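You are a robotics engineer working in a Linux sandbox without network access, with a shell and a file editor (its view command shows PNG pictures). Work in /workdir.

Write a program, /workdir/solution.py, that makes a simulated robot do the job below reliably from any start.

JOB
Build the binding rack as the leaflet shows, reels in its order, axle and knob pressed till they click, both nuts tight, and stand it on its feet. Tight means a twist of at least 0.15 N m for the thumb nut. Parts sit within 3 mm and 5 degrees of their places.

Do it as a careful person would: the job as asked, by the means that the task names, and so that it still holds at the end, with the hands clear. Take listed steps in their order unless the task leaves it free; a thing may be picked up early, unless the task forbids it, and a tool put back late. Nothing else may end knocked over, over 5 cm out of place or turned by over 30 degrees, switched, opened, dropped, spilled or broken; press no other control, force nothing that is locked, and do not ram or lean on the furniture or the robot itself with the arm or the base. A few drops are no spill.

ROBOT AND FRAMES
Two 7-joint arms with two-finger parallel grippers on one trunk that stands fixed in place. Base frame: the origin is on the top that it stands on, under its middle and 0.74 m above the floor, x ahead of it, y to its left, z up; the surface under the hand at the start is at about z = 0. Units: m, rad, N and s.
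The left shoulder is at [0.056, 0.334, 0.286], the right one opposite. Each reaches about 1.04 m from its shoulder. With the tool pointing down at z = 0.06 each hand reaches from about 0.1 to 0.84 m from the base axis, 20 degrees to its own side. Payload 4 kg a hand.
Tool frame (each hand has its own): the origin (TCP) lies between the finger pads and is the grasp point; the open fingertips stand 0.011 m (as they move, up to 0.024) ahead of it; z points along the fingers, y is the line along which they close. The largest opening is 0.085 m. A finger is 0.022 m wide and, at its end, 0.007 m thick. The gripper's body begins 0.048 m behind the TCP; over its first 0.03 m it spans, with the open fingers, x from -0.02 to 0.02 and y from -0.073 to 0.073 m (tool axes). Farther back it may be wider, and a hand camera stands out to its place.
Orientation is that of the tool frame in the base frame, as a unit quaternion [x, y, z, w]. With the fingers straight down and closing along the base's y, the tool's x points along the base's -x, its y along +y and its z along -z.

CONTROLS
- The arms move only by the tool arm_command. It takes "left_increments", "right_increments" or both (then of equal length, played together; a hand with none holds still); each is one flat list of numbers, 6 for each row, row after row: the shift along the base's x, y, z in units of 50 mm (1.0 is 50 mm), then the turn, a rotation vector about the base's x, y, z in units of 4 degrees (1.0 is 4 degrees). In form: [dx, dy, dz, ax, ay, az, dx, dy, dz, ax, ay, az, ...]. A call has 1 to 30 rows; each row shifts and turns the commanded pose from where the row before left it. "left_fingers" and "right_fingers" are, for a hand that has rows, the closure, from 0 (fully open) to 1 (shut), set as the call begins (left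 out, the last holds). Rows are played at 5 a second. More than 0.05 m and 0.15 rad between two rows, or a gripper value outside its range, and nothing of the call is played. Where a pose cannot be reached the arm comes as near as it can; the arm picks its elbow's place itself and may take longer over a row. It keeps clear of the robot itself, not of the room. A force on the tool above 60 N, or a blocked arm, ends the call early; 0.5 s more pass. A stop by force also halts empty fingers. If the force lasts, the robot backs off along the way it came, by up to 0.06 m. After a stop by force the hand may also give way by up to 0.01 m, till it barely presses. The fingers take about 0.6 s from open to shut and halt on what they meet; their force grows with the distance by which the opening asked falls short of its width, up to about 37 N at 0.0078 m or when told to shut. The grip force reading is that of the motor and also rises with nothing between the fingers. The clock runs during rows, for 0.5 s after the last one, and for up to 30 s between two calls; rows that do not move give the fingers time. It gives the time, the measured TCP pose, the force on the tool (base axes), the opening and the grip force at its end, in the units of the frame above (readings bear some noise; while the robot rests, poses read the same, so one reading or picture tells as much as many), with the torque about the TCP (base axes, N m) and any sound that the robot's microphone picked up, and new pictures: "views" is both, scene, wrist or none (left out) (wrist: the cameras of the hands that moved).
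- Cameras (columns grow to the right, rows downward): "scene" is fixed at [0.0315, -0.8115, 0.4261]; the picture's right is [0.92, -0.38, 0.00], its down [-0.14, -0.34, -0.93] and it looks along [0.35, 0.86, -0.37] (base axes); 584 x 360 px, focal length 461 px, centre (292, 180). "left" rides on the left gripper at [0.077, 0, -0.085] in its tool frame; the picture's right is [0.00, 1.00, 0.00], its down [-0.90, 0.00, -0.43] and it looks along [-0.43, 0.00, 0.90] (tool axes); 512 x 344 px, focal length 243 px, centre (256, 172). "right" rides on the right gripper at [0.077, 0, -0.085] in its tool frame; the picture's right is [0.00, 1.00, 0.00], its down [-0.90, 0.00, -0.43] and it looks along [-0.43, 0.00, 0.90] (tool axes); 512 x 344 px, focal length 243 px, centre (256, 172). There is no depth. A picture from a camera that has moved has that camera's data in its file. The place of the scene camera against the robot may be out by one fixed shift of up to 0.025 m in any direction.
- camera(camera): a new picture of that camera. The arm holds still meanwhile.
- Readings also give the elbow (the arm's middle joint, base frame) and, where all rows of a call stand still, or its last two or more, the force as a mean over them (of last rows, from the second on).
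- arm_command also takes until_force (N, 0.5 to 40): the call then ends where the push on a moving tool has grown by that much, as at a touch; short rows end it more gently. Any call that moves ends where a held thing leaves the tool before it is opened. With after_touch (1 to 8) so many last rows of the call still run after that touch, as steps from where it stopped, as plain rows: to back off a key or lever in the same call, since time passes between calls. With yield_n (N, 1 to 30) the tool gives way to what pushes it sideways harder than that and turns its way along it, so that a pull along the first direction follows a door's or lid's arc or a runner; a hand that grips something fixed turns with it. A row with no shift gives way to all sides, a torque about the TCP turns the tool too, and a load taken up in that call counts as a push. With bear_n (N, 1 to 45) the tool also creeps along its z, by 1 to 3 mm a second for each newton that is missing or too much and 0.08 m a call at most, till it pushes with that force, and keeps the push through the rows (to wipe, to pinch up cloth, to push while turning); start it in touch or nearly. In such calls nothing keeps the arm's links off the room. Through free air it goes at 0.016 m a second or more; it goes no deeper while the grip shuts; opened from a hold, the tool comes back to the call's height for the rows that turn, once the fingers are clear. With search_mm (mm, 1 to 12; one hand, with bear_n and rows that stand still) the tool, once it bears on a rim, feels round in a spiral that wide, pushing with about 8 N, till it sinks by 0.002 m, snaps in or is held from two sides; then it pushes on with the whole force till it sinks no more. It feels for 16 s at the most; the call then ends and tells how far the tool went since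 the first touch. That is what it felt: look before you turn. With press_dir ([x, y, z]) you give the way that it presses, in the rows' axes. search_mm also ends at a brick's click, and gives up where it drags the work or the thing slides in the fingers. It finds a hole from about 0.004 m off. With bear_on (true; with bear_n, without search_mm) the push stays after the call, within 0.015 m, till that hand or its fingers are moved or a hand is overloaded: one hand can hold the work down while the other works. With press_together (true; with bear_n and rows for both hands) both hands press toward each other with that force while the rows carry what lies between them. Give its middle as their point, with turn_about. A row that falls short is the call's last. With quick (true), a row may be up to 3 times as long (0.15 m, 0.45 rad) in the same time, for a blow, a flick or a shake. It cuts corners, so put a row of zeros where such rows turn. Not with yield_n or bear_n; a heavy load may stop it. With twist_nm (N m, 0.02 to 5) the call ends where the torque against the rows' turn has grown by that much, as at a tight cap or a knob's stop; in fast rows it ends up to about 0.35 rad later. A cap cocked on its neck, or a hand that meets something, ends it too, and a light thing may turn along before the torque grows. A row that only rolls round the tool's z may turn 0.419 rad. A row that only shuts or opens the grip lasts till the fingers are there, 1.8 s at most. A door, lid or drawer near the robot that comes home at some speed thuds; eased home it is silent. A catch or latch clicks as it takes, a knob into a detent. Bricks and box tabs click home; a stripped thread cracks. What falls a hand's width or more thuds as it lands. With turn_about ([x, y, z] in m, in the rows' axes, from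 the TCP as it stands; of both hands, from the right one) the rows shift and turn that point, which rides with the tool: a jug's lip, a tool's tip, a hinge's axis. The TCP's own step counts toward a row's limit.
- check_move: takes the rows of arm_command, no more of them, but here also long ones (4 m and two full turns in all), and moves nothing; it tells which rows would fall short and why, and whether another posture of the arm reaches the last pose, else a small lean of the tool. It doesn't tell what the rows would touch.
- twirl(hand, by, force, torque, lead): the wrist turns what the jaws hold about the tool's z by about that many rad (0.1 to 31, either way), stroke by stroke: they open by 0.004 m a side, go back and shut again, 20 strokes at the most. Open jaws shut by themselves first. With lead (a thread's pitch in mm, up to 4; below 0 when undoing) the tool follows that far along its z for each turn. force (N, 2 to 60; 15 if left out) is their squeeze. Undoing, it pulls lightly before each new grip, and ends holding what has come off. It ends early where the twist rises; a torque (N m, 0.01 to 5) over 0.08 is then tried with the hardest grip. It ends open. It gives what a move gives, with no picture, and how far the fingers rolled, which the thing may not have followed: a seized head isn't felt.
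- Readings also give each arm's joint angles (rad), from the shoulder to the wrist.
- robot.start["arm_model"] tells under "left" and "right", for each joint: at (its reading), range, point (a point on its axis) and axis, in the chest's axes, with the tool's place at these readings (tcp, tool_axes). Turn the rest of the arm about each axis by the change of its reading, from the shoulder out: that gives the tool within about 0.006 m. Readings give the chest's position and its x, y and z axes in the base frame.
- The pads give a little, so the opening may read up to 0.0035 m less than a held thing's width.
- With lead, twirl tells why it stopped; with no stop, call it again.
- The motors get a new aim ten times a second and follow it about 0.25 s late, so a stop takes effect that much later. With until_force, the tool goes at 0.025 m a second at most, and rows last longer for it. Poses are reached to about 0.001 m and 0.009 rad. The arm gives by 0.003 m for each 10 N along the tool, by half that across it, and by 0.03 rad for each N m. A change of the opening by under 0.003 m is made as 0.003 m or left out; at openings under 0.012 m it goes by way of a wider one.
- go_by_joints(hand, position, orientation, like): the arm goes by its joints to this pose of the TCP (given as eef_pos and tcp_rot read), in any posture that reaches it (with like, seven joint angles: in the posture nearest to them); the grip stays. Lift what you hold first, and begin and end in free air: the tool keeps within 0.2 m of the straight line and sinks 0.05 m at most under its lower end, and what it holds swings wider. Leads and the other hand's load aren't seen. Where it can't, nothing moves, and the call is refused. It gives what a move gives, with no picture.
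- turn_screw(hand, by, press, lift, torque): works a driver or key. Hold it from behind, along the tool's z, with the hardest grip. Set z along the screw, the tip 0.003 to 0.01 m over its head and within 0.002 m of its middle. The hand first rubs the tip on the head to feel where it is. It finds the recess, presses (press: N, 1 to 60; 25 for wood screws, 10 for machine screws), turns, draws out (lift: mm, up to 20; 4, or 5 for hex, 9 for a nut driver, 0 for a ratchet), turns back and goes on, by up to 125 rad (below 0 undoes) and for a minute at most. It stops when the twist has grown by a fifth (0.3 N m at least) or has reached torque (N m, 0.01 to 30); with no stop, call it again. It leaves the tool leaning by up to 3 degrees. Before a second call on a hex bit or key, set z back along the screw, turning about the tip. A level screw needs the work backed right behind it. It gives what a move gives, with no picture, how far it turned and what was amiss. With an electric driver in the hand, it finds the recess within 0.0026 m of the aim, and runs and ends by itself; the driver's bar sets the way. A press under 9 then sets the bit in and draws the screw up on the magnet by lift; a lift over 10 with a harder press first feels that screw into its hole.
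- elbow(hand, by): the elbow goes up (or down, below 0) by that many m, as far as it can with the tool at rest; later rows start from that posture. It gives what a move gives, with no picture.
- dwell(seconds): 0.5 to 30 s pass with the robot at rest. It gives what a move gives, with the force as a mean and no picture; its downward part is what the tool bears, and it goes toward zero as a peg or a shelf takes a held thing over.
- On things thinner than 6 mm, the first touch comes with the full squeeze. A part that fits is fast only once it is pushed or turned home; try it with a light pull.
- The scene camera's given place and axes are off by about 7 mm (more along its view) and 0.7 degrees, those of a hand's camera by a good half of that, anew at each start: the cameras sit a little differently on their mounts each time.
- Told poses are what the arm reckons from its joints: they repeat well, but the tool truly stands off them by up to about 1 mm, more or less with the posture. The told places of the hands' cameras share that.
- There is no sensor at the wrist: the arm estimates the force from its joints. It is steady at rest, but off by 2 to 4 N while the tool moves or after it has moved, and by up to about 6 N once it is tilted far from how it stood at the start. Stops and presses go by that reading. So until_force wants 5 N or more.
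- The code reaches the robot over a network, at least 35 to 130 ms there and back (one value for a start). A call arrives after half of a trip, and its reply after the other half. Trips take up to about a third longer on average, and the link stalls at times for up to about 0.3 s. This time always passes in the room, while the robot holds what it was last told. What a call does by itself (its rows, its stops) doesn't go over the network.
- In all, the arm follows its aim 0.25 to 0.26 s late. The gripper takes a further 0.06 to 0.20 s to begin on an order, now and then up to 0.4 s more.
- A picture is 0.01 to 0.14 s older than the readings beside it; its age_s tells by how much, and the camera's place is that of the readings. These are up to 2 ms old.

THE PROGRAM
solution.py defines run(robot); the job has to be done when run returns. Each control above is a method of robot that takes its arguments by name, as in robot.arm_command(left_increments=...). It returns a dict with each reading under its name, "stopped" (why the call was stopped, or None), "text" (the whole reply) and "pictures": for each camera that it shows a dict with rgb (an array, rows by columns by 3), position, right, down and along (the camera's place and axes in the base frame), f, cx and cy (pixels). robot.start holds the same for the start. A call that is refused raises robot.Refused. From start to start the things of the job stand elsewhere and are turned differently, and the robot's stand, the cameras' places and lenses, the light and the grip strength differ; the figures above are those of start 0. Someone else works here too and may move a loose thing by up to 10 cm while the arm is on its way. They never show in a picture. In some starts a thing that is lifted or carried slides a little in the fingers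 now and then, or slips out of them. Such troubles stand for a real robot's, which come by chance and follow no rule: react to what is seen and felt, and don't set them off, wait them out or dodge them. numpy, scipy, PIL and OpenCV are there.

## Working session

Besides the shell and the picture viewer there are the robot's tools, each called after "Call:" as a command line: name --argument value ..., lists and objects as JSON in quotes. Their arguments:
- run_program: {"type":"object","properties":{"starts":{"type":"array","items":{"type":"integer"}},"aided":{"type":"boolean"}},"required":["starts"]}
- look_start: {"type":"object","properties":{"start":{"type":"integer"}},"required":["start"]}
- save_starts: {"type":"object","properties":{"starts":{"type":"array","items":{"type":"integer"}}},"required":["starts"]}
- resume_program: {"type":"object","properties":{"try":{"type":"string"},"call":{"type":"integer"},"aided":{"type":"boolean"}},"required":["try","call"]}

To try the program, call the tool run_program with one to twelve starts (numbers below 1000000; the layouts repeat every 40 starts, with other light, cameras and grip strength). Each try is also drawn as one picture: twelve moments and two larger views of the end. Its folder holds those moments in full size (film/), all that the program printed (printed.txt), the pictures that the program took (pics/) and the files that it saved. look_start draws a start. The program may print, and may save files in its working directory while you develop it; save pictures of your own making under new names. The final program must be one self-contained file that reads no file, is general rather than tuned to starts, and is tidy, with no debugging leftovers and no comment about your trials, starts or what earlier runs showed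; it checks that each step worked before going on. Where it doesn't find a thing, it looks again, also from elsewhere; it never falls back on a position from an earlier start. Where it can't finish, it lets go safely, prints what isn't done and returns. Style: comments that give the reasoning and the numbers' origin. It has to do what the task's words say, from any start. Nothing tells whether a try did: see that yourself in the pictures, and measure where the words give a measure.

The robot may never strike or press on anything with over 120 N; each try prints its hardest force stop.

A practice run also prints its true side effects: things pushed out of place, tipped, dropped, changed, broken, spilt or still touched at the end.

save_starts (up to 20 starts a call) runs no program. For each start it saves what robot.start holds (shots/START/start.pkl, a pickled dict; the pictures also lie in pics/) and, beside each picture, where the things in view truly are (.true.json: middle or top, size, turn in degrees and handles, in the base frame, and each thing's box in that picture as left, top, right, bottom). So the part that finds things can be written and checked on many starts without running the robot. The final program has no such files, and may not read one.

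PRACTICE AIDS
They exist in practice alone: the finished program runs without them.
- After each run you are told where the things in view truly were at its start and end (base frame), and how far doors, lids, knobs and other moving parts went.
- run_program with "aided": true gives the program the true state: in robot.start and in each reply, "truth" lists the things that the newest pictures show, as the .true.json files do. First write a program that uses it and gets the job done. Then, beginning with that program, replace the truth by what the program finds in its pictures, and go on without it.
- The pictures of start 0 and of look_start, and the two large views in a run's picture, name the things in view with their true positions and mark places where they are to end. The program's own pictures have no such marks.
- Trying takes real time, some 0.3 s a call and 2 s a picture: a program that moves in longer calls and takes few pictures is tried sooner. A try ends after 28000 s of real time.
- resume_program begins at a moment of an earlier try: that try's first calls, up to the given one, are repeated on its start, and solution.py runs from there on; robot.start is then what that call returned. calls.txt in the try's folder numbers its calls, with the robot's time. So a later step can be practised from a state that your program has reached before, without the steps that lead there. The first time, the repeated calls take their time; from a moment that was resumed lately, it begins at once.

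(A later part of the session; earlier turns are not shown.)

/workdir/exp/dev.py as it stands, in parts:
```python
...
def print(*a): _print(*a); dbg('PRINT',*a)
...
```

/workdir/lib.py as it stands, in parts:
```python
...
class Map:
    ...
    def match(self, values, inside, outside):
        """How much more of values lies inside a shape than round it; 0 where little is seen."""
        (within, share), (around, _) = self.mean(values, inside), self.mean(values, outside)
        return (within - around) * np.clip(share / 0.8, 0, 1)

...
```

```bash
cd /workdir && sed -n 664,705p runs/034_start85/dev.txt | grep -v "^## ckpt" | cut -c1-200 | sed 's/stopped in row.*//' | grep -v OFF | head -40; echo ----; sed -n 622,680p runs/034_start88/dev.txt | grep -v "^## ckpt" | cut -c1-170 | sed 's/stopped in row.*//'
```

```text
  651 t1049 r2351 go_by r   [0.1902 0.0413 0.2333] F [-1.4  1.4 -2.8] w 0.026 dq 0.01 
  652 t1051 r2354 go_by r   [ 0.3212 -0.0637  0.2828] F [-0.5 -0.8  1.4] w 0.026 dq 0.01 
    measure_hold v[654] nut None 19/0.79 19/0.79 19/0.79 19/0.79 19/0.79 19/0.84 23/0.39 23/0.26 23/0.52 26/0.27 26/0.23 23/0.52 19/0.84 19/0.84 19/0.84 moved [-0.2 -0.   0.4] turn [0.  0.3 0. ] 
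    measure v654 frame LOST 273/0.21 281/0.22 270/0.24 moved [-0. -0. -0.] turn [0. 0. 0.] est-true [ 0.7 -7.   0.5] tilt 0 dyaw 4.9
PRINT Mishap: the frame is no longer where it was
== find frame [ 0.2969 -0.118  -0.    ] 2
  655 t1056 r2359 arm_c r 15  [ 0.3209 -0.0638  0.3126] F [-0.4 -1.6 -0.7] w 0.026  
  656 t1058 r2362 go_by r   [ 0.2364 -0.5068  0.4501] F [-0.3  2.  -3.4] w 0.026 dq 0.02 
  657 t1060 r2364 arm_c l 1 {'left_fingers': 0.0} [0.3011 0.3946 0.4496] F [-0.1 -0.1  2.2] w 0.0853  
  658 t1066 r2370 go_by l   [0.3464 0.005  0.3139] F [ 0.6  0.7 -0.5] w 0.0853 dq 0.03 
  661 t1070 r2376 go_by l   [ 0.3992 -0.0854  0.3137] F [-0.3 -0.9  1.3] w 0.0853 dq 0.01 
  664 t1080 r2386 go_by l   [ 0.1902 -0.0846  0.3143] F [ 0.7 -1.9  1.2] w 0.0853 dq 0.02 
----
  638 t1070 r2126 arm_c l 3  [0.3212 0.1323 0.255 ] F [-0.1 -1.6 -0.2] w 0.0244  
  640 t1073 r2133 arm_c l 9 {'until_force': 7.0} [0.322  0.1322 0.2435] F [ 0.4 -1.5  1.7] w 0.0244  ["
    lower -> nut off seat [ 1.1 -0.1  6.6] cpu 1
  641 t1074 r2143 arm_c l 1 {'left_fingers': 0.55} [0.3209 0.1325 0.2432] F [ 0.  -1.9  0.5] w 0.038  
  642 t1076 r2155 arm_c l 5  [0.3209 0.1325 0.2677] F [-0.8 -1.6 -1.4] w 0.038  
  643 t1077 r2156 arm_c l 6  [0.2501 0.1094 0.288 ] F [-0.1 -2.1  0.2] w 0.038  
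    screw_plans -> [(np.float64(1.59), 'left', 4.5), (np.float64(1.33), 'right', 4.5), (np.float64(2.47), 'right', 4.5), (np.float64(1.55), 'left', 4.5)] cpu 2
  644 t1080 r2159 arm_c l 1 {'left_fingers': 0.18} [0.2502 0.1095 0.2879] F [-0.1 -2.   0.1] w 0.0699  
  645 t1084 r2161 go_by l   [0.2539 0.287  0.2384] F [ 0.6 -3.5 -0.7] w 0.0699 dq 0.02 
  646 t1086 r2163 go_by l   [0.2801 0.2994 0.1267] F [ 1.6 -2.3  0.6] w 0.0699 dq 0.01 
== reach_round left lean 68 [0.0042 0.0073 0.0857] cost 0.47 route 3 frame [ 0.2564  0.1909 -0.    ] yaw 17
    measure v648 frame True 369/0.68 369/0.69 369/0.68 moved [-0.5  0.4  0. ] turn [-0.  -0.   0.6] est-true [-0.2 -0.1  0.5] tilt 0 dyaw 0.1
  649 t1089 r2165 arm_c l 5  [0.2688 0.2534 0.1086] F [3.  0.2 0. ] w 0.0699  
  650 t1092 r2167 arm_c l 14 {'until_force': 10.0} [0.2565 0.199  0.0858] F [ 1.6 -2.   1.1] w 0.0699  
  651 t1094 r2168 arm_c l 3  [0.2572 0.2001 0.0858] F [ 1.6 -2.3  0.5] w 0.0699  
  653 t1098 r2171 go_by r   [ 0.4524 -0.2489  0.4023] F [-0.3  0.8  1.4] w 0.0403 dq 0.05 
  654 t1102 r2173 go_by r   [0.3287 0.1363 0.2816] F [-2.1  1.8  2.1] w 0.0403 dq 0.03 
    measure v656 frame True 197/0.69 197/0.68 197/0.69 moved [-0.3 -0.5 -0. ] turn [ 0.  -0.  -0.8] est-true [-0.5 -0.6  0.5] tilt 0 dyaw -0.7
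  657 t1106 r2184 arm_c r 12 {'until_force': 10.0} [0.3271 0.1355 0.2305] F [-0.4  0.3  0.5] w 0.0403  
  658 t1107 r2199 arm_c r 3  [0.3272 0.1356 0.2309] F [-0.3  0.3  0.5] w 0.0403  
  660 t1114 r2256 arm_c r 1 {'right_fingers': 1.0} [0.3279 0.1355 0.2309] F [ 1.7 -0.4  0.9] w 0.0185  
PRINT Mishap: the fingers did not close on the nut
  661 t1115 r2260 arm_c r 1 {'right_fingers': 0.53} [0.3278 0.1355 0.2308] F [-0.1  0.4  1.1] w 0.0395  
  662 t1117 r2262 arm_c r 7  [0.3273 0.1356 0.2819] F [-1.   1.2 -1. ] w 0.0395  
  663 t1118 r2262 arm_c r 3  [0.3285 0.1354 0.2802] F [-0.8  1.4 -0.4] w 0.0395  
  664 t1120 r2264 arm_c l 8  [0.2782 0.3002 0.1267] F [ 1.4 -2.8 -1.5] w 0.0699  
== find nut [0.3274 0.1357 0.202 ] 4
  665 t1124 r2266 go_by r   [ 0.452  -0.2501  0.4027] F [0.3 1.1 1.5] w 0.0395 dq 0.03 
  666 t1128 r2268 go_by r   [ 0.2367 -0.5069  0.4501] F [-0.6  0.   1.4] w 0.0395 dq 0.02 
  667 t1129 r2269 arm_c l 1 {'left_fingers': 0.0} [0.2781 0.2999 0.1266] F [ 1.3 -2.8 -1.5] w 0.0853  
  668 t1133 r2271 go_by l   [0.3968 0.1357 0.3478] F [ 1.  -2.4  0. ] w 0.0853 dq 0.02 
  671 t1137 r2274 go_by l   [0.362  0.075  0.3469] F [ 0.3 -2.9  0.4] w 0.0853 dq 0.02 
  674 t1142 r2278 go_by l   [0.2926 0.0752 0.347 ] F [ 0.1 -1.4  2.2] w 0.0853 dq 0.11 
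    sightings v670 3 size 0.34 0.85 [0.337 0.13  0.216] t90 A cpu 6
  677 t1150 r2289 go_by l   [0.3283 0.115  0.3288] F [-0.1 -3.6  1.8] w 0.0853 dq 0.05 
  680 t1155 r2292 go_by l   [0.346  0.1147 0.3291] F [-0.7 -2.1  0.6] w 0.0853 dq 0.02 
  683 t1160 r2296 go_by l   [0.3557 0.13   0.3289] F [ 0.4 -2.1  1.2] w 0.0853 dq 0.01 
    sightings v679 3 size 0.18 0.86 [0.337 0.13  0.216] t90 A | 0.47 [0.321 0.129 0.021] t0 A | 0.46 [0.243 0.101 0.221] t0 A cpu 6
    find -> [0.3372 0.1301 0.2155] tilt 90 ASKEW None  cpu 13
== rescue nut [0.3372 0.1301 0.2155] 0
  686 t1170 r2309 arm_c l 1 {'left_fingers': 0.6} [0.3556 0.13   0.3289] F [ 0.2 -2.5  0.8] w 0.0341  
  687 t1172 r2311 go_by l   [0.3452 0.1652 0.3605] F [ 2.4 -1.3 -0.7] w 0.0341 dq 0.15 
== take nut [0.3358 0.1237 0.2155] left lean 35 side 78 cost 1.47
    measure v689 nut True 26/1.00 26/1.00 26/1.00 moved [ 0.2  0.7 -0. ] turn [-0.   0.  -0.7] 
  690 t1175 r2313 arm_c l 7  [0.3392 0.1389 0.2758] F [ 1.9 -2.1  0.7] w 0.0341  
    measure v692 nut True 26/0.96 26/0.96 26/0.96 moved [ 0.2  0.2 -0. ] turn [-0.   0.  -0.9] 
  693 t1178 r2315 arm_c l 4  [0.3385 0.1381 0.2425] F [ 2.3 -2.  -0.4] w 0.0341  
  694 t1179 r2316 arm_c l 5 {'until_force': 10.0} [0.3397 0.1383 0.2311] F [ 2.8 -1.6 -0.8] w 0.0341  
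  695 t1180 r2317 arm_c l 3  [0.3398 0.1383 0.2311] F [ 1.6 -1.6 -1. ] w 0.0341  
  697 t1182 r2322 arm_c l 1 {'left_fingers': 1.0} [0.3397 0.1384 0.2312] F [ 1.1 -1.3 -0.5] w 0.0239  
  698 t1184 r2326 arm_c l 6  [0.3395 0.1387 0.2751] F [ 0.3 -1.8 -1.5] w 0.0239  
  699 t1186 r2328 arm_c l 7  [0.345  0.1657 0.3611] F [ 1.1 -2.7 -1.2] w 0.0239  
    measure v701 frame True 184/0.90 184/0.90 184/0.90 moved [-0.5 -0.5  0. ] turn [ 0.  -0.  -0.1] est-true [-0.1 -0.8  0.5] tilt 0 dyaw -0.4
== put_down left nut
  702 t1200 r2353 go_by l   [0.3302 0.0786 0.2489] F [ 0.8 -2.7  1.3] w 0.0239 dq 0.03 
  703 t1203 r2357 go_by l   [ 0.2807 -0.0158  0.0703] F [-0.3 -1.7  2.1] w 0.0239 dq 0.02 
== bring left nut None [0.3233 0.0556 0.017 ] [-0.5 -0.9  0. ]
```

```bash
cd /workdir && sed -n 160,600p runs/034_start86/dev.txt | grep -v "^## ckpt" | cut -c1-200 | sed 's/stopped in row.*//' | awk '/==|PRINT|find|->/' | head -70
```

```text
== bring left spacer frame [0.2787 0.334  0.057 ] [ 0. -0.  1.]
PRINT Mishap: the spacer slipped out of the left hand
== find spacer [0.3575 0.1971 0.2234] 0
    find -> [0.311  0.2826 0.013 ] tilt 58 ASKEW None est-true [ 32.  -52.4  -9. ] tilt 0 cpu 11
== rescue spacer [0.311  0.2826 0.013 ] 0
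    rescue -> False cpu 0
== take spacer [ 0.202   0.0181 -0.    ] left lean 38 side -45 cost 0.28
== bring left spacer frame [0.2785 0.3347 0.057 ] [-0. -0.  1.]
== feel_in SHORT spacer [0.279  0.3354 0.214 ] True
    feel_in -> True [0.2772 0.3339 0.2122] cpu 0
    lower -> spacer off seat [-1.  -1.3 -0.6] cpu 0
== rescue spacer [0.311  0.2826 0.013 ] 1
    rescue -> False cpu 0
== take yellow reel [ 0.3935 -0.1801  0.    ] left lean 38 side 75 cost 0.98
== bring left yellow reel frame [0.2786 0.3351 0.067 ] [-0. -0.  1.]
    lower -> yellow reel off seat [ 0.1  0.8 -0.3] cpu 0
== rescue spacer [0.311  0.2826 0.013 ] 2
    rescue -> False cpu 0
== take spacer [ 0.2204 -0.2104 -0.    ] left lean 38 side 60 cost 1.19
== bring left spacer frame [0.2794 0.3365 0.097 ] [-0. -0.  1.]
    lower -> spacer off seat [ 0.1 -0.4 -0.1] cpu 0
== rescue spacer [0.311  0.2826 0.013 ] 3
    rescue -> False cpu 0
== take teal reel [ 0.2326 -0.1235  0.    ] left lean 38 side 30 cost 0.73
== bring left teal reel frame [0.2805 0.338  0.107 ] [-0. -0.  1.]
    lower -> teal reel off seat [ 0.2  0.1 -0.3] cpu 0
== rescue spacer [0.311  0.2826 0.013 ] 4
    rescue -> False cpu 0
== take spacer [ 0.4022 -0.3427 -0.    ] left lean 38 side 75 cost 1.72
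== bring left spacer frame [0.2819 0.339  0.137 ] [-0. -0.  1.]
== feel_in SHORT spacer [0.2828 0.3402 0.2152] True
    feel_in -> True [0.2815 0.3391 0.2131] cpu 0
    lower -> spacer off seat [-1.8 -1.4 -0.3] cpu 0
== rescue spacer [0.311  0.2826 0.013 ] 5
    rescue -> False cpu 0
== take purple reel [0.3956 0.0194 0.    ] left lean 38 side 75 cost 0.33
== bring left purple reel frame [0.283  0.3401 0.147 ] [-0. -0.  1.]
    lower -> purple reel off seat [-0.4  0.2  0.1] cpu 0
== rescue spacer [0.311  0.2826 0.013 ] 6
    rescue -> False cpu 0
== make_room ['spacer', 'frame']
== rescue spacer [0.311  0.2826 0.013 ] 7
    rescue -> False cpu 0
== take nut [ 0.2596  0.4363 -0.    ] left lean 38 side 45 cost 0.31
== bring left nut None [ 0.32 -0.    0.  ] [0. 0. 1.]
    lower -> nut off seat [-0.3 -0.7  0.3] cpu 0
    make_room -> cpu 25
== make_room ['spacer', 'frame']
== rescue spacer [0.311  0.2826 0.013 ] 8
    rescue -> False cpu 0
== take nut [ 0.4949  0.2968 -0.    ] left lean 0 side 30 cost 0.20
== bring left nut None [ 0.2  -0.05  0.  ] [0. 0. 1.]
    lower -> nut off seat [-0.4 -0.1 -0.1] cpu 0
    make_room -> cpu 24
== make_room ['spacer', 'frame']
== rescue spacer [0.311  0.2826 0.013 ] 9
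    rescue -> False cpu 0
== take cheek [ 0.2275  0.1393 -0.    ] left lean 25 side -1 cost 0.16
== bring left cheek None [ 0.3833 -0.0767  0.    ] [0. 0. 1.]
    lower -> cheek off seat [ 1.  -0.8  0.7] cpu 0
    make_room -> cpu 25
== make_room ['spacer', 'frame']
== rescue spacer [0.311  0.2826 0.013 ] 10
    rescue -> False cpu 0
PRINT Mishap: the hands cannot get at the spacer as they need to
== find frame [ 0.2833  0.3405 -0.    ] 2
    find -> [0.281 0.308 0.007] tilt 0  None est-true [1.  0.  0.5] tilt 0 dyaw -0.6 cpu 2
== find spacer [0.311  0.2869 0.0103] 1
    find -> [0.5486 0.1352 0.0084] tilt 13 ASKEW None est-true [-0.4  0.2  0.4] tilt 13 cpu 21
== rescue spacer [0.5486 0.1352 0.0084] 11
```

```bash
cd /workdir && sed -n 596,626p runs/034_start88/dev.txt | grep -v "^## ckpt" | cut -c1-290 | sed 's/stopped in row.*//'; grep -h "lower -> nut off" -B1 runs/03[14]_*/dev.txt | grep -v "^--" | cut -c1-110 | sed 's/{.until_force.: 7.0}//' | paste - - | sed 's/\[\".*lower//' | cut -c1-170 | head -60
```

```text
  610 t1034 r2088 go_by l   [-0.0266  0.2122  0.2245] F [ 0.3 -2.1  0. ] w 0.04 dq 0.02 
  611 t1036 r2089 go_by l   [-0.013   0.2086  0.159 ] F [-0.4 -1.6 -0.3] w 0.04 dq 0.01 
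== take nut [0.0241 0.2184 0.    ] left lean 38 side -165 cost 1.27
    measure v613 nut True 29/1.00 29/1.00 29/1.00 moved [ 0.   0.4 -0. ] turn [-0.  0. -0.] 
  614 t1039 r2091 arm_c l 7  [0.0158 0.2164 0.0733] F [-0.2 -2.3  1.7] w 0.04  
    measure v616 nut True 29/0.93 29/0.93 29/0.93 moved [ 0.5 -0.1 -0. ] turn [-0.  0. -0.] 
  617 t1041 r2093 arm_c l 4  [0.0175 0.2161 0.0403] F [-1.8 -2.6  1.5] w 0.04  
  618 t1043 r2094 arm_c l 5 {'until_force': 10.0} [0.0168 0.2169 0.03  ] F [-2.2 -4.2  1.1] w 0.04  
  619 t1044 r2095 arm_c l 3  [0.0164 0.2158 0.029 ] F [-0.7 -4.4  1.4] w 0.04  
  621 t1046 r2096 arm_c l 2  [0.0166 0.2171 0.0278] F [-0.9 -2.8  1.2] w 0.04  
  623 t1048 r2097 arm_c l 2  [0.0163 0.217  0.0296] F [-1.3 -3.8 -0.6] w 0.04  
  625 t1050 r2099 arm_c l 2  [0.0171 0.2156 0.0284] F [-1.3 -3.2  0. ] w 0.04  
  626 t1051 r2100 arm_c l 1 {'left_fingers': 1.0} [0.0171 0.2156 0.0285] F [-0.8 -2.8  0.1] w 0.0244  
  627 t1053 r2102 arm_c l 6  [0.0176 0.2162 0.0744] F [-1.1 -2.9 -1.6] w 0.0244  
  628 t1055 r2105 arm_c l 7  [-0.0133  0.2079  0.1585] F [-0.7 -2.7 -0.8] w 0.0244  
== bring left nut frame [0.3307 0.1426 0.202 ] [-0.  0.  1.]
  629 t1058 r2109 go_by l   [0.0965 0.158  0.2524] F [ 0.2 -3.5  0. ] w 0.0244 dq 0.03 
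  630 t1062 r2114 go_by l   [0.2554 0.1098 0.2815] F [-0.7 -0.8 -1.2] w 0.0244 dq 0.07 
    measure_hold v[632] nut None 18/0.44 18/0.44 18/0.44 19/0.47 19/0.47 19/0.47 22/0.64 22/0.64 22/0.64 24/0.29 24/0.29 24/0.50 20/0.65 20/0.65 20/0.55 moved [-0.   0.2 -6.4] turn [-0.   0.1  0. ] 
    measure v632 frame True 197/0.49 193/0.72 193/0.72 moved [-0.8 -1.   0. ] turn [-0.  0. -5.] est-true [ 0.1 -0.5  0.5] tilt 0 dyaw 0.6
  633 t1064 r2118 go_by l   [0.2501 0.1097 0.2875] F [-2.2 -2.7 -0.8] w 0.0244 dq 0.03 
    measure_hold v[635] nut None 22/0.45 22/0.45 22/0.45 22/0.45 22/0.45 22/0.45 24/0.29 24/0.25 22/0.45 29/0.31 29/0.31 29/0.24 22/0.50 24/0.50 24/0.50 moved [ 0. -0.  0.] turn [0. 0. 0.] 
    measure v635 frame True 188/0.66 188/0.66 188/0.66 moved [ 0.2 -0.   0. ] turn [ 0.   0.  -0.1] est-true [ 0.3 -0.5  0.5] tilt 0 dyaw 0.5
  636 t1068 r2123 arm_c l 6  [0.3206 0.1326 0.2683] F [-0.2 -2.6  0. ] w 0.0244  
  637 t1069 r2125 arm_c l 5 {'until_force': 7.0} [0.3211 0.1324 0.2551] F [-1.1 -1.6  0.4] w 0.0244  
  638 t1070 r2126 arm_c l 3  [0.3212 0.1323 0.255 ] F [-0.1 -1.6 -0.2] w 0.0244  
  640 t1073 r2133 arm_c l 9 {'until_force': 7.0} [0.322  0.1322 0.2435] F [ 0.4 -1.5  1.7] w 0.0244  ["
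    lower -> nut off seat [ 1.1 -0.1  6.6] cpu 1
  641 t1074 r2143 arm_c l 1 {'left_fingers': 0.55} [0.3209 0.1325 0.2432] F [ 0.  -1.9  0.5] w 0.038  
  642 t1076 r2155 arm_c l 5  [0.3209 0.1325 0.2677] F [-0.8 -1.6 -1.4] w 0.038  
  522 t840 r1750 arm_c l 8  [ 0.4582 -0.003   0.2382] F [ 1.4 -1.4  1.5] w 0.024   -> nut off seat [0.6 0.1 8.3] cpu 1
  664 t1066 r2898 arm_c l 8  [0.4093 0.0919 0.2352] F [ 1.  -0.7  1.4] w 0.0256   -> nut off seat [ 0.7 -0.2  6.3] cpu 1
  528 t829 r1349 arm_c l 8  [0.3619 0.2236 0.2373] F [-0.2 -0.3  0.2] w 0.024   -> nut off seat [-0.4  0.   6.4] cpu 0
  669 t1060 r3023 arm_c l 8  [0.282  0.1642 0.2368] F [-0.4  0.8  0.5] w 0.0252   -> nut off seat [-0.2 -0.3  6.4] cpu 1
  547 t912 r1138 arm_c l 8  [0.2253 0.218  0.2355] F [1.  1.6 3.3] w 0.0259   -> nut off seat [-0.4  0.1  6.3] cpu 0
  685 t1142 r2204 arm_c l 8  [0.3359 0.2114 0.2376] F [0.6 0.  1.5] w 0.0255   -> nut off seat [0.1 0.  6.8] cpu 1
  566 t896 r1171 arm_c l 8  [0.3065 0.1727 0.236 ] F [ 1.1 -1.   1.3] w 0.0256   -> nut off seat [ 0.3 -0.1  6.6] cpu 0
  694 t1115 r2892 arm_c l 8  [0.3203 0.0744 0.2377] F [ 1.2 -0.3  2.2] w 0.0239   -> nut off seat [-0.3 -0.   6.8] cpu 0
  614 t1038 r1369 arm_c l 7  [0.4537 0.0017 0.2359] F [ 0.7 -1.9  3.1] w 0.0255   -> nut off seat [-0.3  0.3  6.2] cpu 1
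  739 t1261 r2554 arm_c l 8  [0.4434 0.1132 0.237 ] F [0.4 0.2 3.2] w 0.0258   -> nut off seat [0.2 0.1 6.7] cpu 1
  560 t919 r1072 arm_c l 8  [0.3179 0.0413 0.2358] F [-0.3 -0.6  0.9] w 0.0241   -> nut off seat [-0.4 -0.4  6.2] cpu 0
  682 t1124 r2384 arm_c l 8  [ 0.3266 -0.0542  0.2377] F [-0.3 -2.2 -0.1] w 0.0241   -> nut off seat [ 0.2 -0.8  6.9] cpu 1
  541 t872 r1103 arm_c l 8  [0.2953 0.0378 0.2358] F [1.7 1.9 0.6] w 0.024   -> nut off seat [ 0.7 -0.1  6.4] cpu 0
  695 t1140 r2261 arm_c r 8  [0.1987 0.0607 0.2354] F [0.3 0.  2.6] w 0.026   -> nut off seat [-0.3 -0.1  6.6] cpu 0
  500 t848 r990 arm_c l 8  [0.3711 0.1264 0.2361] F [0.6 0.4 0.9] w 0.0255   -> nut off seat [-0.1 -0.1  6.2] cpu 0
  636 t1077 r2090 arm_c l 8  [0.3364 0.2272 0.2355] F [-0.3  0.2  0.4] w 0.0261   -> nut off seat [-0.1 -0.1  6.2] cpu 0
  511 t841 r1136 arm_c r 8  [ 0.3123 -0.1559  0.2362] F [ 0.5 -2.4  1.3] w 0.0239   -> nut off seat [-0.4  0.3  6.5] cpu 0
  648 t1069 r2266 arm_c l 8  [ 0.4067 -0.1927  0.2363] F [-0.4  1.   0.4] w 0.026   -> nut off seat [ 0.5 -0.3  6.5] cpu 1
  648 t1081 r1422 arm_c l 8  [ 0.1763 -0.0085  0.2354] F [ 2.9 -0.4 -0.7] w 0.024   -> nut off seat [-0.5  0.1  6.6] cpu 0
  781 t1301 r2747 arm_c l 8  [0.282  0.0093 0.2369] F [ 3.5 -0.1  0. ] w 0.026   -> nut off seat [ 0.2 -0.1  6.8] cpu 1
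  505 t803 r1092 arm_c l 8  [0.3331 0.163  0.2371] F [1.2 1.2 0.2] w 0.0255   -> nut off seat [-0.4  0.4  6.4] cpu 0
  638 t1031 r2225 arm_c l 8  [0.3201 0.0759 0.2368] F [-0.5  0.   0.3] w 0.0255   -> nut off seat [-0.1 -0.1  6.7] cpu 1
  512 t854 r1021 arm_c l 9  [0.3346 0.0191 0.2357] F [ 0.8 -0.4  3.2] w 0.0248   -> nut off seat [ 0.  -0.2  6.4] cpu 0
  650 t1078 r2505 arm_c l 7  [0.3386 0.1289 0.2368] F [-0.6 -1.   5.6] w 0.024   -> nut off seat [-0.8 -1.3  6.4] cpu 1
  728 t1161 r1512 arm_c l 9  [0.3844 0.1668 0.2372] F [-3.   1.3 -0.6] w 0.024   -> nut off seat [ 0.4 -0.1  6.2] cpu 0
  874 t1400 r2704 arm_c l 8  [0.2787 0.1668 0.2372] F [-1.7  0.6  0.5] w 0.024   -> nut off seat [ 0.5 -0.4  6.2] cpu 1
  498 t822 r1107 arm_c l 7  [0.354  0.1362 0.2352] F [ 0.4 -0.1 -0.8] w 0.0239   -> nut off seat [-0.5  0.7  6.2] cpu 0
  631 t1055 r2273 arm_c l 8  [0.3561 0.0379 0.2378] F [ 0.8 -0.5 -0.4] w 0.0255   -> nut off seat [ 0.4 -0.1  7. ] cpu 0
  486 t781 r975 arm_c l 8  [0.2811 0.1173 0.2356] F [-1.4 -0.1  0.2] w 0.024   -> nut off seat [ 0.4 -0.6  6.1] cpu 0
  631 t1007 r2103 arm_c l 9  [0.3876 0.1065 0.2375] F [-0.4  1.2  1.1] w 0.0261   -> nut off seat [0.2 0.  6.6] cpu 1
  646 t1038 r1575 arm_c l 9  [0.313  0.1104 0.2359] F [-0.4 -0.4  1.7] w 0.0239   -> nut off seat [-0.2 -0.   6.1] cpu 0
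  797 t1276 r2855 arm_c l 9  [0.4141 0.0915 0.237 ] F [-0.7 -0.8  2.4] w 0.0239   -> nut off seat [ 0.2 -0.1  6.8] cpu 1
  522 t834 r1074 arm_c l 9  [ 0.3495 -0.0335  0.2375] F [-0.8 -2.3  4. ] w 0.0239   -> nut off seat [-0.1  0.2  6.9] cpu 0
  687 t1123 r2457 arm_c r 7  [ 0.2492 -0.0388  0.2376] F [ 0.1 -1.7 -0.3] w 0.026   -> nut off seat [-1.7  1.   6.6] cpu 1
  398 t724 r791 arm_c l 6  [0.3258 0.0051 0.0292] F [ 1.  -1.5  1.6] w 0.0241   -> nut off seat [-0.3 -0.7  0.3] cpu 0
  424 t785 r866 arm_c l 6  [ 0.1998 -0.0507  0.0267] F [0.2 0.1 1.3] w 0.0252   -> nut off seat [-0.4 -0.1 -0.1] cpu 0
  829 t1483 r1792 arm_c l 9  [0.2276 0.2681 0.235 ] F [1.1 0.8 1.7] w 0.0255   -> nut off seat [ 0.4 -0.3  5.8] cpu 0
  970 t1724 r2895 arm_c l 9  [0.3344 0.2612 0.2348] F [ 0.2 -0.7  0.9] w 0.0244   -> nut off seat [ 0.6 -0.1  6.1] cpu 0
  540 t886 r1262 arm_c l 8  [0.2375 0.1544 0.2359] F [-0.2  1.   0.3] w 0.024   -> nut off seat [0.3 0.3 6.1] cpu 0
  676 t1117 r2400 arm_c r 9  [0.2301 0.0523 0.2358] F [-0.3  0.8  4.2] w 0.024   -> nut off seat [ 0.4 -0.4  6.2] cpu 0
  492 t829 r939 arm_c l 9  [0.2382 0.1099 0.2372] F [ 1.8 -2.9  2. ] w 0.0239   -> nut off seat [-0.3 -0.9  6.8] cpu 0
  640 t1073 r2133 arm_c l 9  [0.322  0.1322 0.2435] F [ 0.4 -1.5  1.7] w 0.0244   -> nut off seat [ 1.1 -0.1  6.6] cpu 1
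  711 t1212 r2368 arm_c l 10  [0.3162 0.0432 0.0287] F [-0.1 -3.   3.1] w 0.0239   -> nut off seat [ 0.2 -0.3 -4.4] cpu 0
  751 t1269 r2425 arm_c l 9  [0.342  0.1492 0.2332] F [1.7 0.1 2.6] w 0.0239   -> nut off seat [0.6 0.8 7.2] cpu 0
  529 t866 r1102 arm_c l 9  [ 0.3376 -0.0543  0.2365] F [-2.3 -0.2  1.4] w 0.0252   -> nut off seat [-0.3  0.2  6.8] cpu 0
  673 t1108 r2330 arm_c r 8  [ 0.2798 -0.143   0.2327] F [-1.2  1.3 -1.6] w 0.0239   -> nut off seat [-0. -0.  9.] cpu 1
  490 t831 r930 arm_c l 9  [0.3964 0.0019 0.2356] F [ 2.1 -1.3  1.8] w 0.0255   -> nut off seat [-0.1 -0.5  6.1] cpu 0
  626 t1052 r2335 arm_c l 9  [0.4502 0.0986 0.238 ] F [-0.7 -2.3 -0.9] w 0.0261   -> nut off seat [0.1 0.3 6.3] cpu 1
  772 t1320 r1648 arm_c l 7  [0.3455 0.1171 0.2371] F [-0.2  1.7  0.7] w 0.0239   -> nut off seat [-0.3 -1.2  6.7] cpu 1
  909 t1544 r2840 arm_c l 8  [0.345  0.0135 0.2366] F [-0.7  0.8  1.6] w 0.026   -> nut off seat [-0.3 -0.3  6.6] cpu 0
```

```bash
cd /workdir && cat tmp/hv.py; ./py tmp/hv.py 034_start88,632 034_start88,635 034_start96,42 034_start96,45; cat src/f_fit.py
```

```text
from off import *
# hv.py RUN,n ... : held thing's believed outline in a view
ims=[]
for a in sys.argv[1:]:
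    run,n=a.split(','); V,_=views_of('runs/'+run,True); v=next(v for v in V if v.rec['n']==int(n))
    T=[Thing(k,Pose(p,R)) for k,nm,p,R,l in v.rec['things']]; t=min(T,key=lambda t:np.linalg.norm(t.middle-v.tool.p))
    im=draw(v,[t],4); c=(v.project(t.middle)*4).astype(int); ims.append(im[max(0,c[1]-220):c[1]+220,c[0]-260:c[0]+260])
save('a',tile(ims,3,sys.argv[1:]))
# --------------------------------------------------------- measuring things by their edges
# How far a thing may be from where it is thought to be: shifts (m) and turns (rad).
ON_BENCH = np.array([0.02, 0.02, 1e-5, 1e-5, 1e-5, 0.2])
ANYHOW = np.array([0.01, 0.01, 0.01, 0.4, 0.4, 0.4])
MOUNT_PLAY = np.array([0.004, 0.004, 0.008, 0.007, 0.007, 0.007])


def find_edges(view, points, tangents, out, reach):
    """Search across each outline point for the sharpest change of colour.

    Gives how far outward it lies (px), its contrast, and how many pixels the outline
    would move outward for a shift of the point along each axis.
    """
    camera = view.camera
    local = camera.local(points)
    slope = view.f / local[:, 2, None, None] * (
        camera.R.T[:2] - (local[:, :2] / local[:, 2:])[:, :, None] * camera.R.T[2])
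    along = unit(np.einsum('nij,nj->ni', slope, tangents))
    normals = along[:, ::-1] * (1, -1)
    normals *= np.sign(np.einsum('ni,nij,nj->n', normals, slope, out))[:, None]
    steps = np.arange(-reach - 0.75, reach + 0.76, 0.25)
    across = view.project(points)[:, None] + steps[:, None] * normals[:, None]
    profile = sum(read(view.smooth, across + k * along[:, None]) for k in (-1, 0, 1)) / 3
    change = np.linalg.norm(profile[:, 6:] - profile[:, :-6], axis=2)
    steps = steps[3:-3]
    best = (change * np.exp(-0.5 * (steps / reach) ** 2)).argmax(1)
    # The middle of the peak's upper half is steadier than its very top.
    peak = change[np.arange(len(best)), best]
    mass = np.maximum(change - 0.6 * peak[:, None], 0) * (np.abs(steps - steps[best, None]) <= 1.5) + 1e-9
    contrast = peak * ((best > 0) & (best < len(steps) - 1))
    return mass @ steps / mass.sum(1), contrast, np.einsum('ni,nij->nj', normals, slope)


def pad_outline(view):
    """The far edges and the tips of the finger pads, in the form of Thing.outline."""
    tip, half = finger_reach(view.opening) - 0.0004, FINGER_HALF - 0.0002
    edges = [(line((-half, y, tip - 0.005), (-half, y, tip - 0.026), 0.003), Z, -X) for y in (-1, 1)]
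    edges += [(line((-0.007, y, tip), (0.007, y, tip), 0.002), X, Z) for y in (-1, 1)]
    points, tangents, out = (np.vstack([np.broadcast_to(edge[k], edge[0].shape) for edge in edges])
                             for k in range(3))
    return view.tool.at(points * (1, view.opening / 2, 1)), tangents @ view.tool.R.T, out @ view.tool.R.T


def fit(views, things, scene, play=ON_BENCH, tool=None, reaches=(8, 5, 3, 2, 2), calibrate=False):
    """Move things, with their riders, till their outlines lie on the edges in the views.

    scene is all that may hide them. play says how freely each thing moves along and about
    the base's axes, or those of the tool that holds it. With calibrate, the cameras' mounts
    are fitted too: far things tell their turn, and the hand's own pads their shift. Gives
    for each thing the number of outline points in view, and the share that lie on an edge.
    """
    axes = tool.R if tool else np.eye(3)
    pivots = [tool.p if tool else thing.middle for thing in things]
    spheres = {t: t.balls() for t in scene if not t.lost}
    pieces = [(k, piece, np.vstack([np.zeros((0, 4))] + [
                  spheres[t] for t in spheres if t not in (piece, piece.carrier)]))
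              for k, thing in enumerate(things) for piece in [thing, *thing.riders]]
    pieces += [(-1, None, None)] * calibrate
    mounts = list({id(view.mount): view.mount for view in views}.values()) if calibrate else []
    # Blur makes outlines look a little wide or narrow: a seventh unknown for each thing.
    spread = np.concatenate([np.append(play, 0.5)] * len(things) + [MOUNT_PLAY] * len(mounts))
    total = np.concatenate([np.zeros(7 * len(things))] + mounts)

    def equations(view, reach, k, piece, hiding):
        """Gains, misses, weights and owners for a piece of thing k in one view; k = -1 is the pads."""
        camera = view.camera
        edges = pad_outline(view) if k < 0 else piece.outline(camera.p)
        seen = slice(None) if k < 0 else view.sees(edges[0], hiding, border=reach + 2)
        points, tangents, out = (a[seen] for a in edges)
        if len(points) < 4:
            return None
        miss, contrast, gain = find_edges(view, points, tangents, out, reach * (2 if k < 0 else 1))
        J = np.zeros((len(points), len(total)))
        if k >= 0:
            J[:, 7 * k:7 * k + 7] = np.hstack(
                [gain @ axes, np.cross(points - pivots[k], gain) @ axes, np.ones((len(points), 1))])
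            miss = miss - total[7 * k + 6]
        for m, mount in enumerate(mounts):
            if mount is view.mount:
                J[:, 7 * len(things) + 6 * m:][:, :6] = -np.hstack(
                    [gain @ camera.R, np.cross(points - camera.p, gain) @ camera.R])
        # An edge counts as met within 0.8 px, or close up within the 0.5 mm that parts are true to.
        slack = np.maximum(0.8, 0.0005 * np.linalg.norm(gain, axis=1))
        return J, miss, slack, np.clip((contrast - 3) / 12, 0, 1), np.full(len(points), k)

    for reach in reaches:
        parts = list(filter(None, (equations(view, reach, *piece) for view in views for piece in pieces)))
        if not parts:
            return [(0, 0.0)] * len(things)
        J, miss, slack, weight, owner = map(np.concatenate, zip(*parts))
        step = np.zeros(len(total))
        for scale in np.geomspace(reach, 0.2 * reach, 6):
            robust = weight / (1 + ((miss - J @ step) / scale) ** 2)
            step = np.linalg.solve(J.T @ (robust[:, None] * J) + np.diag(spread ** -2),
                                   J.T @ (robust * miss) - total / spread ** 2)
        total += step
        for k, (thing, pivot) in enumerate(zip(things, pivots)):
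            shift, spin = axes @ step[7 * k:7 * k + 3], from_rotvec(axes @ step[7 * k + 3:7 * k + 6])
            thing.pose = Pose(pivot + shift, spin) @ thing.pose.moved(-pivot)
            pivots[k] = pivot + shift
        for m, mount in enumerate(mounts):
            mount += step[7 * len(things) + 6 * m:][:6]
    on_edge = (np.abs(miss - J @ step) < slack) & (weight > 0.25)
    return [((owner == k).sum(), on_edge[owner == k].sum() / max((owner == k).sum(), 1))
            for k in range(len(things))]


def least_share(thing):
    """How much of a thing's outline has to be found. On a crowded frame, parts shade each other's edges."""
    return 0.45 if len(thing.riders) > 5 else 0.55


def refit(views, thing, scene, guesses=None, tool=None):
    """Correct one thing's pose, if most of its outline is found; None if too little is in view.

    guesses are (pose to set out from, play, by how much it has to beat those before it).
    A wide search can latch onto a neighbour's edge and a narrow one fall short, so each
    guess gets several.
    """
    before = best = thing.pose
    # Steel that lies on the bench mirrors it, so that one of its sides hardly shows.
    best_share, most, least = 0, 0, least_share(thing) - 0.15 * (thing.kind == 'axle' and thing.fallen)
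    for (pose, play, lead), reaches in itertools.product(
            guesses or [(before, ON_BENCH, 0.07)], ((3, 2, 2), (6, 4, 3, 2), (10, 6, 4, 3, 2))):
        thing.pose = pose
        count, share = fit(views, [thing], scene, play, tool, reaches)[0]
        most = max(most, count)
        if count >= 8 and share > max(least, best_share + lead):
            best, best_share = thing.pose, share
    thing.pose = best
    return best is not before if most >= 8 else None
```

View /workdir/tmp/a.png

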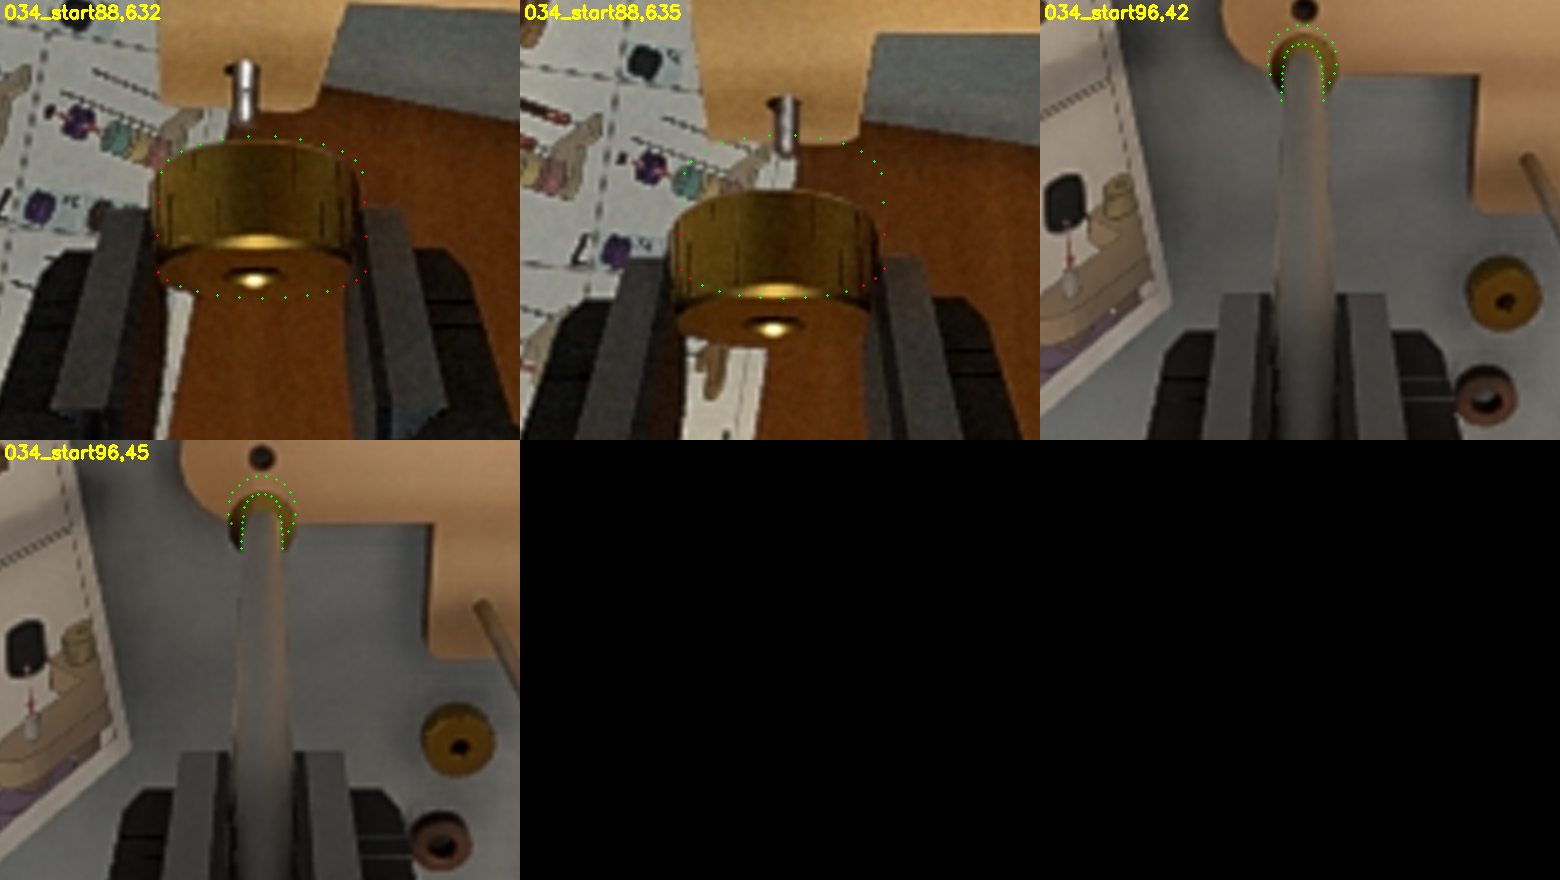

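```bash
cd /workdir && cat > tmp/sl.py <<'E'
import re,glob,numpy as np
rows=[];allb=[]
for f in sorted(glob.glob('runs/0[23][0-9]_*/dev.txt')):
    for l in open(f):
        m=re.match(r'\s+measure_hold v(\[.*?\]) (.*?) None (.*) moved \[(.*?)\] turn \[(.*?)\](.*)',l)
        if not m: continue
        sc=[float(x.split('/')[1]) for x in m[3].split()]
        if len(sc)!=15: continue
        mv=np.array(m[4].split(),float)
        allb.append((m[2].split()[-1],max(sc[:3]),max(sc),np.linalg.norm(mv)))
        if np.linalg.norm(mv)>2.5: print(f[5:-8],m[1],m[2],'snug %.2f best %.2f(%d)'%(max(sc[:3]),max(sc),np.argmax(sc)//3),mv,m[5],m[6][:50])
for k in sorted({a[0] for a in allb}):
    s=np.array([a[1] for a in allb if a[0]==k and a[3]<2.5]); print(k,len(s),np.percentile(s,[0,2,5,10,50]).round(2))
E
python tmp/sl.py
```

```text
030_start42 [203, 208] axle snug 0.79 best 0.87(1) [ 0.2  0.1 -3.6]  0.  -0.   0.3  est-true [-0.7 -0.8 -0.7] tilt 91
030_start51 [89, 93] axle snug 0.69 best 0.87(1) [-0.1  1.3 -9. ] 1. 0. 0.  est-true [ 0.2 -0.1  1.4] tilt 1
030_start53 [465] knob snug 0.65 best 0.86(4) [ 5.1 -1.4  0.4] -0.2 -0.7  0.   
030_start54 [325] sleeve snug 0.62 best 0.98(3) [  0.7   1.2 -19. ]  1.  -0.5 -0.   est-true [-0.2  1.1  0.1] tilt 2
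030_start57 [111, 116] axle snug 0.63 best 0.75(4) [ 2.5 -1.3  1. ]  0.   0.  -0.3  est-true [-2.4  2.1  3.1] tilt 91
030_start61 [64, 69] axle snug 0.61 best 0.90(2) [ -0.    2.1 -10.5]  1.5 -0.   0.   est-true [-0.5 -0.9  2.2] tilt 0
031_start103 [119] spacer snug 0.71 best 1.00(4) [1.5 1.5 2.2] -7.3  7.6  0.   est-true [-0.2 -0.4 -0.1] tilt 14
034_start81 [77, 82] axle snug 0.49 best 0.93(2) [ -0.    0.6 -12.3] -0.3  0.1  0.   est-true [0.2 0.6 3.2] tilt 0
034_start88 [632] nut snug 0.44 best 0.65(4) [-0.   0.2 -6.4] -0.   0.1  0.   
034_start93 [383] sleeve snug 0.61 best 0.85(3) [ -0.    0.9 -19. ] 0.4 0.1 0.   est-true [-0.2 -0.2  3.5] tilt 2
034_start93 [386] sleeve snug 0.84 best 0.98(1) [ 1.  -1.5 -3.8] -1.1 -0.8 -0.   est-true [ 1.1 -2.4 -0.9] tilt 3
034_start96 [42] axle snug 0.49 best 0.63(2) [-0.2 -0.1 -6.7] -0.1  0.1  0.   est-true [ 0.  -0.9 -6.2] tilt 0
axle 46 [0.46 0.5  0.63 0.66 0.89]
cheek 35 [0.79 0.82 0.84 0.87 0.95]
knob 58 [0.7  0.74 0.83 0.9  1.  ]
nut 63 [0.45 0.51 0.65 0.79 1.  ]
reel 93 [0.84 0.88 0.9  0.92 1.  ]
sleeve 136 [0.7  0.77 0.84 0.88 0.97]
spacer 125 [0.   0.59 0.69 0.78 0.95]
```

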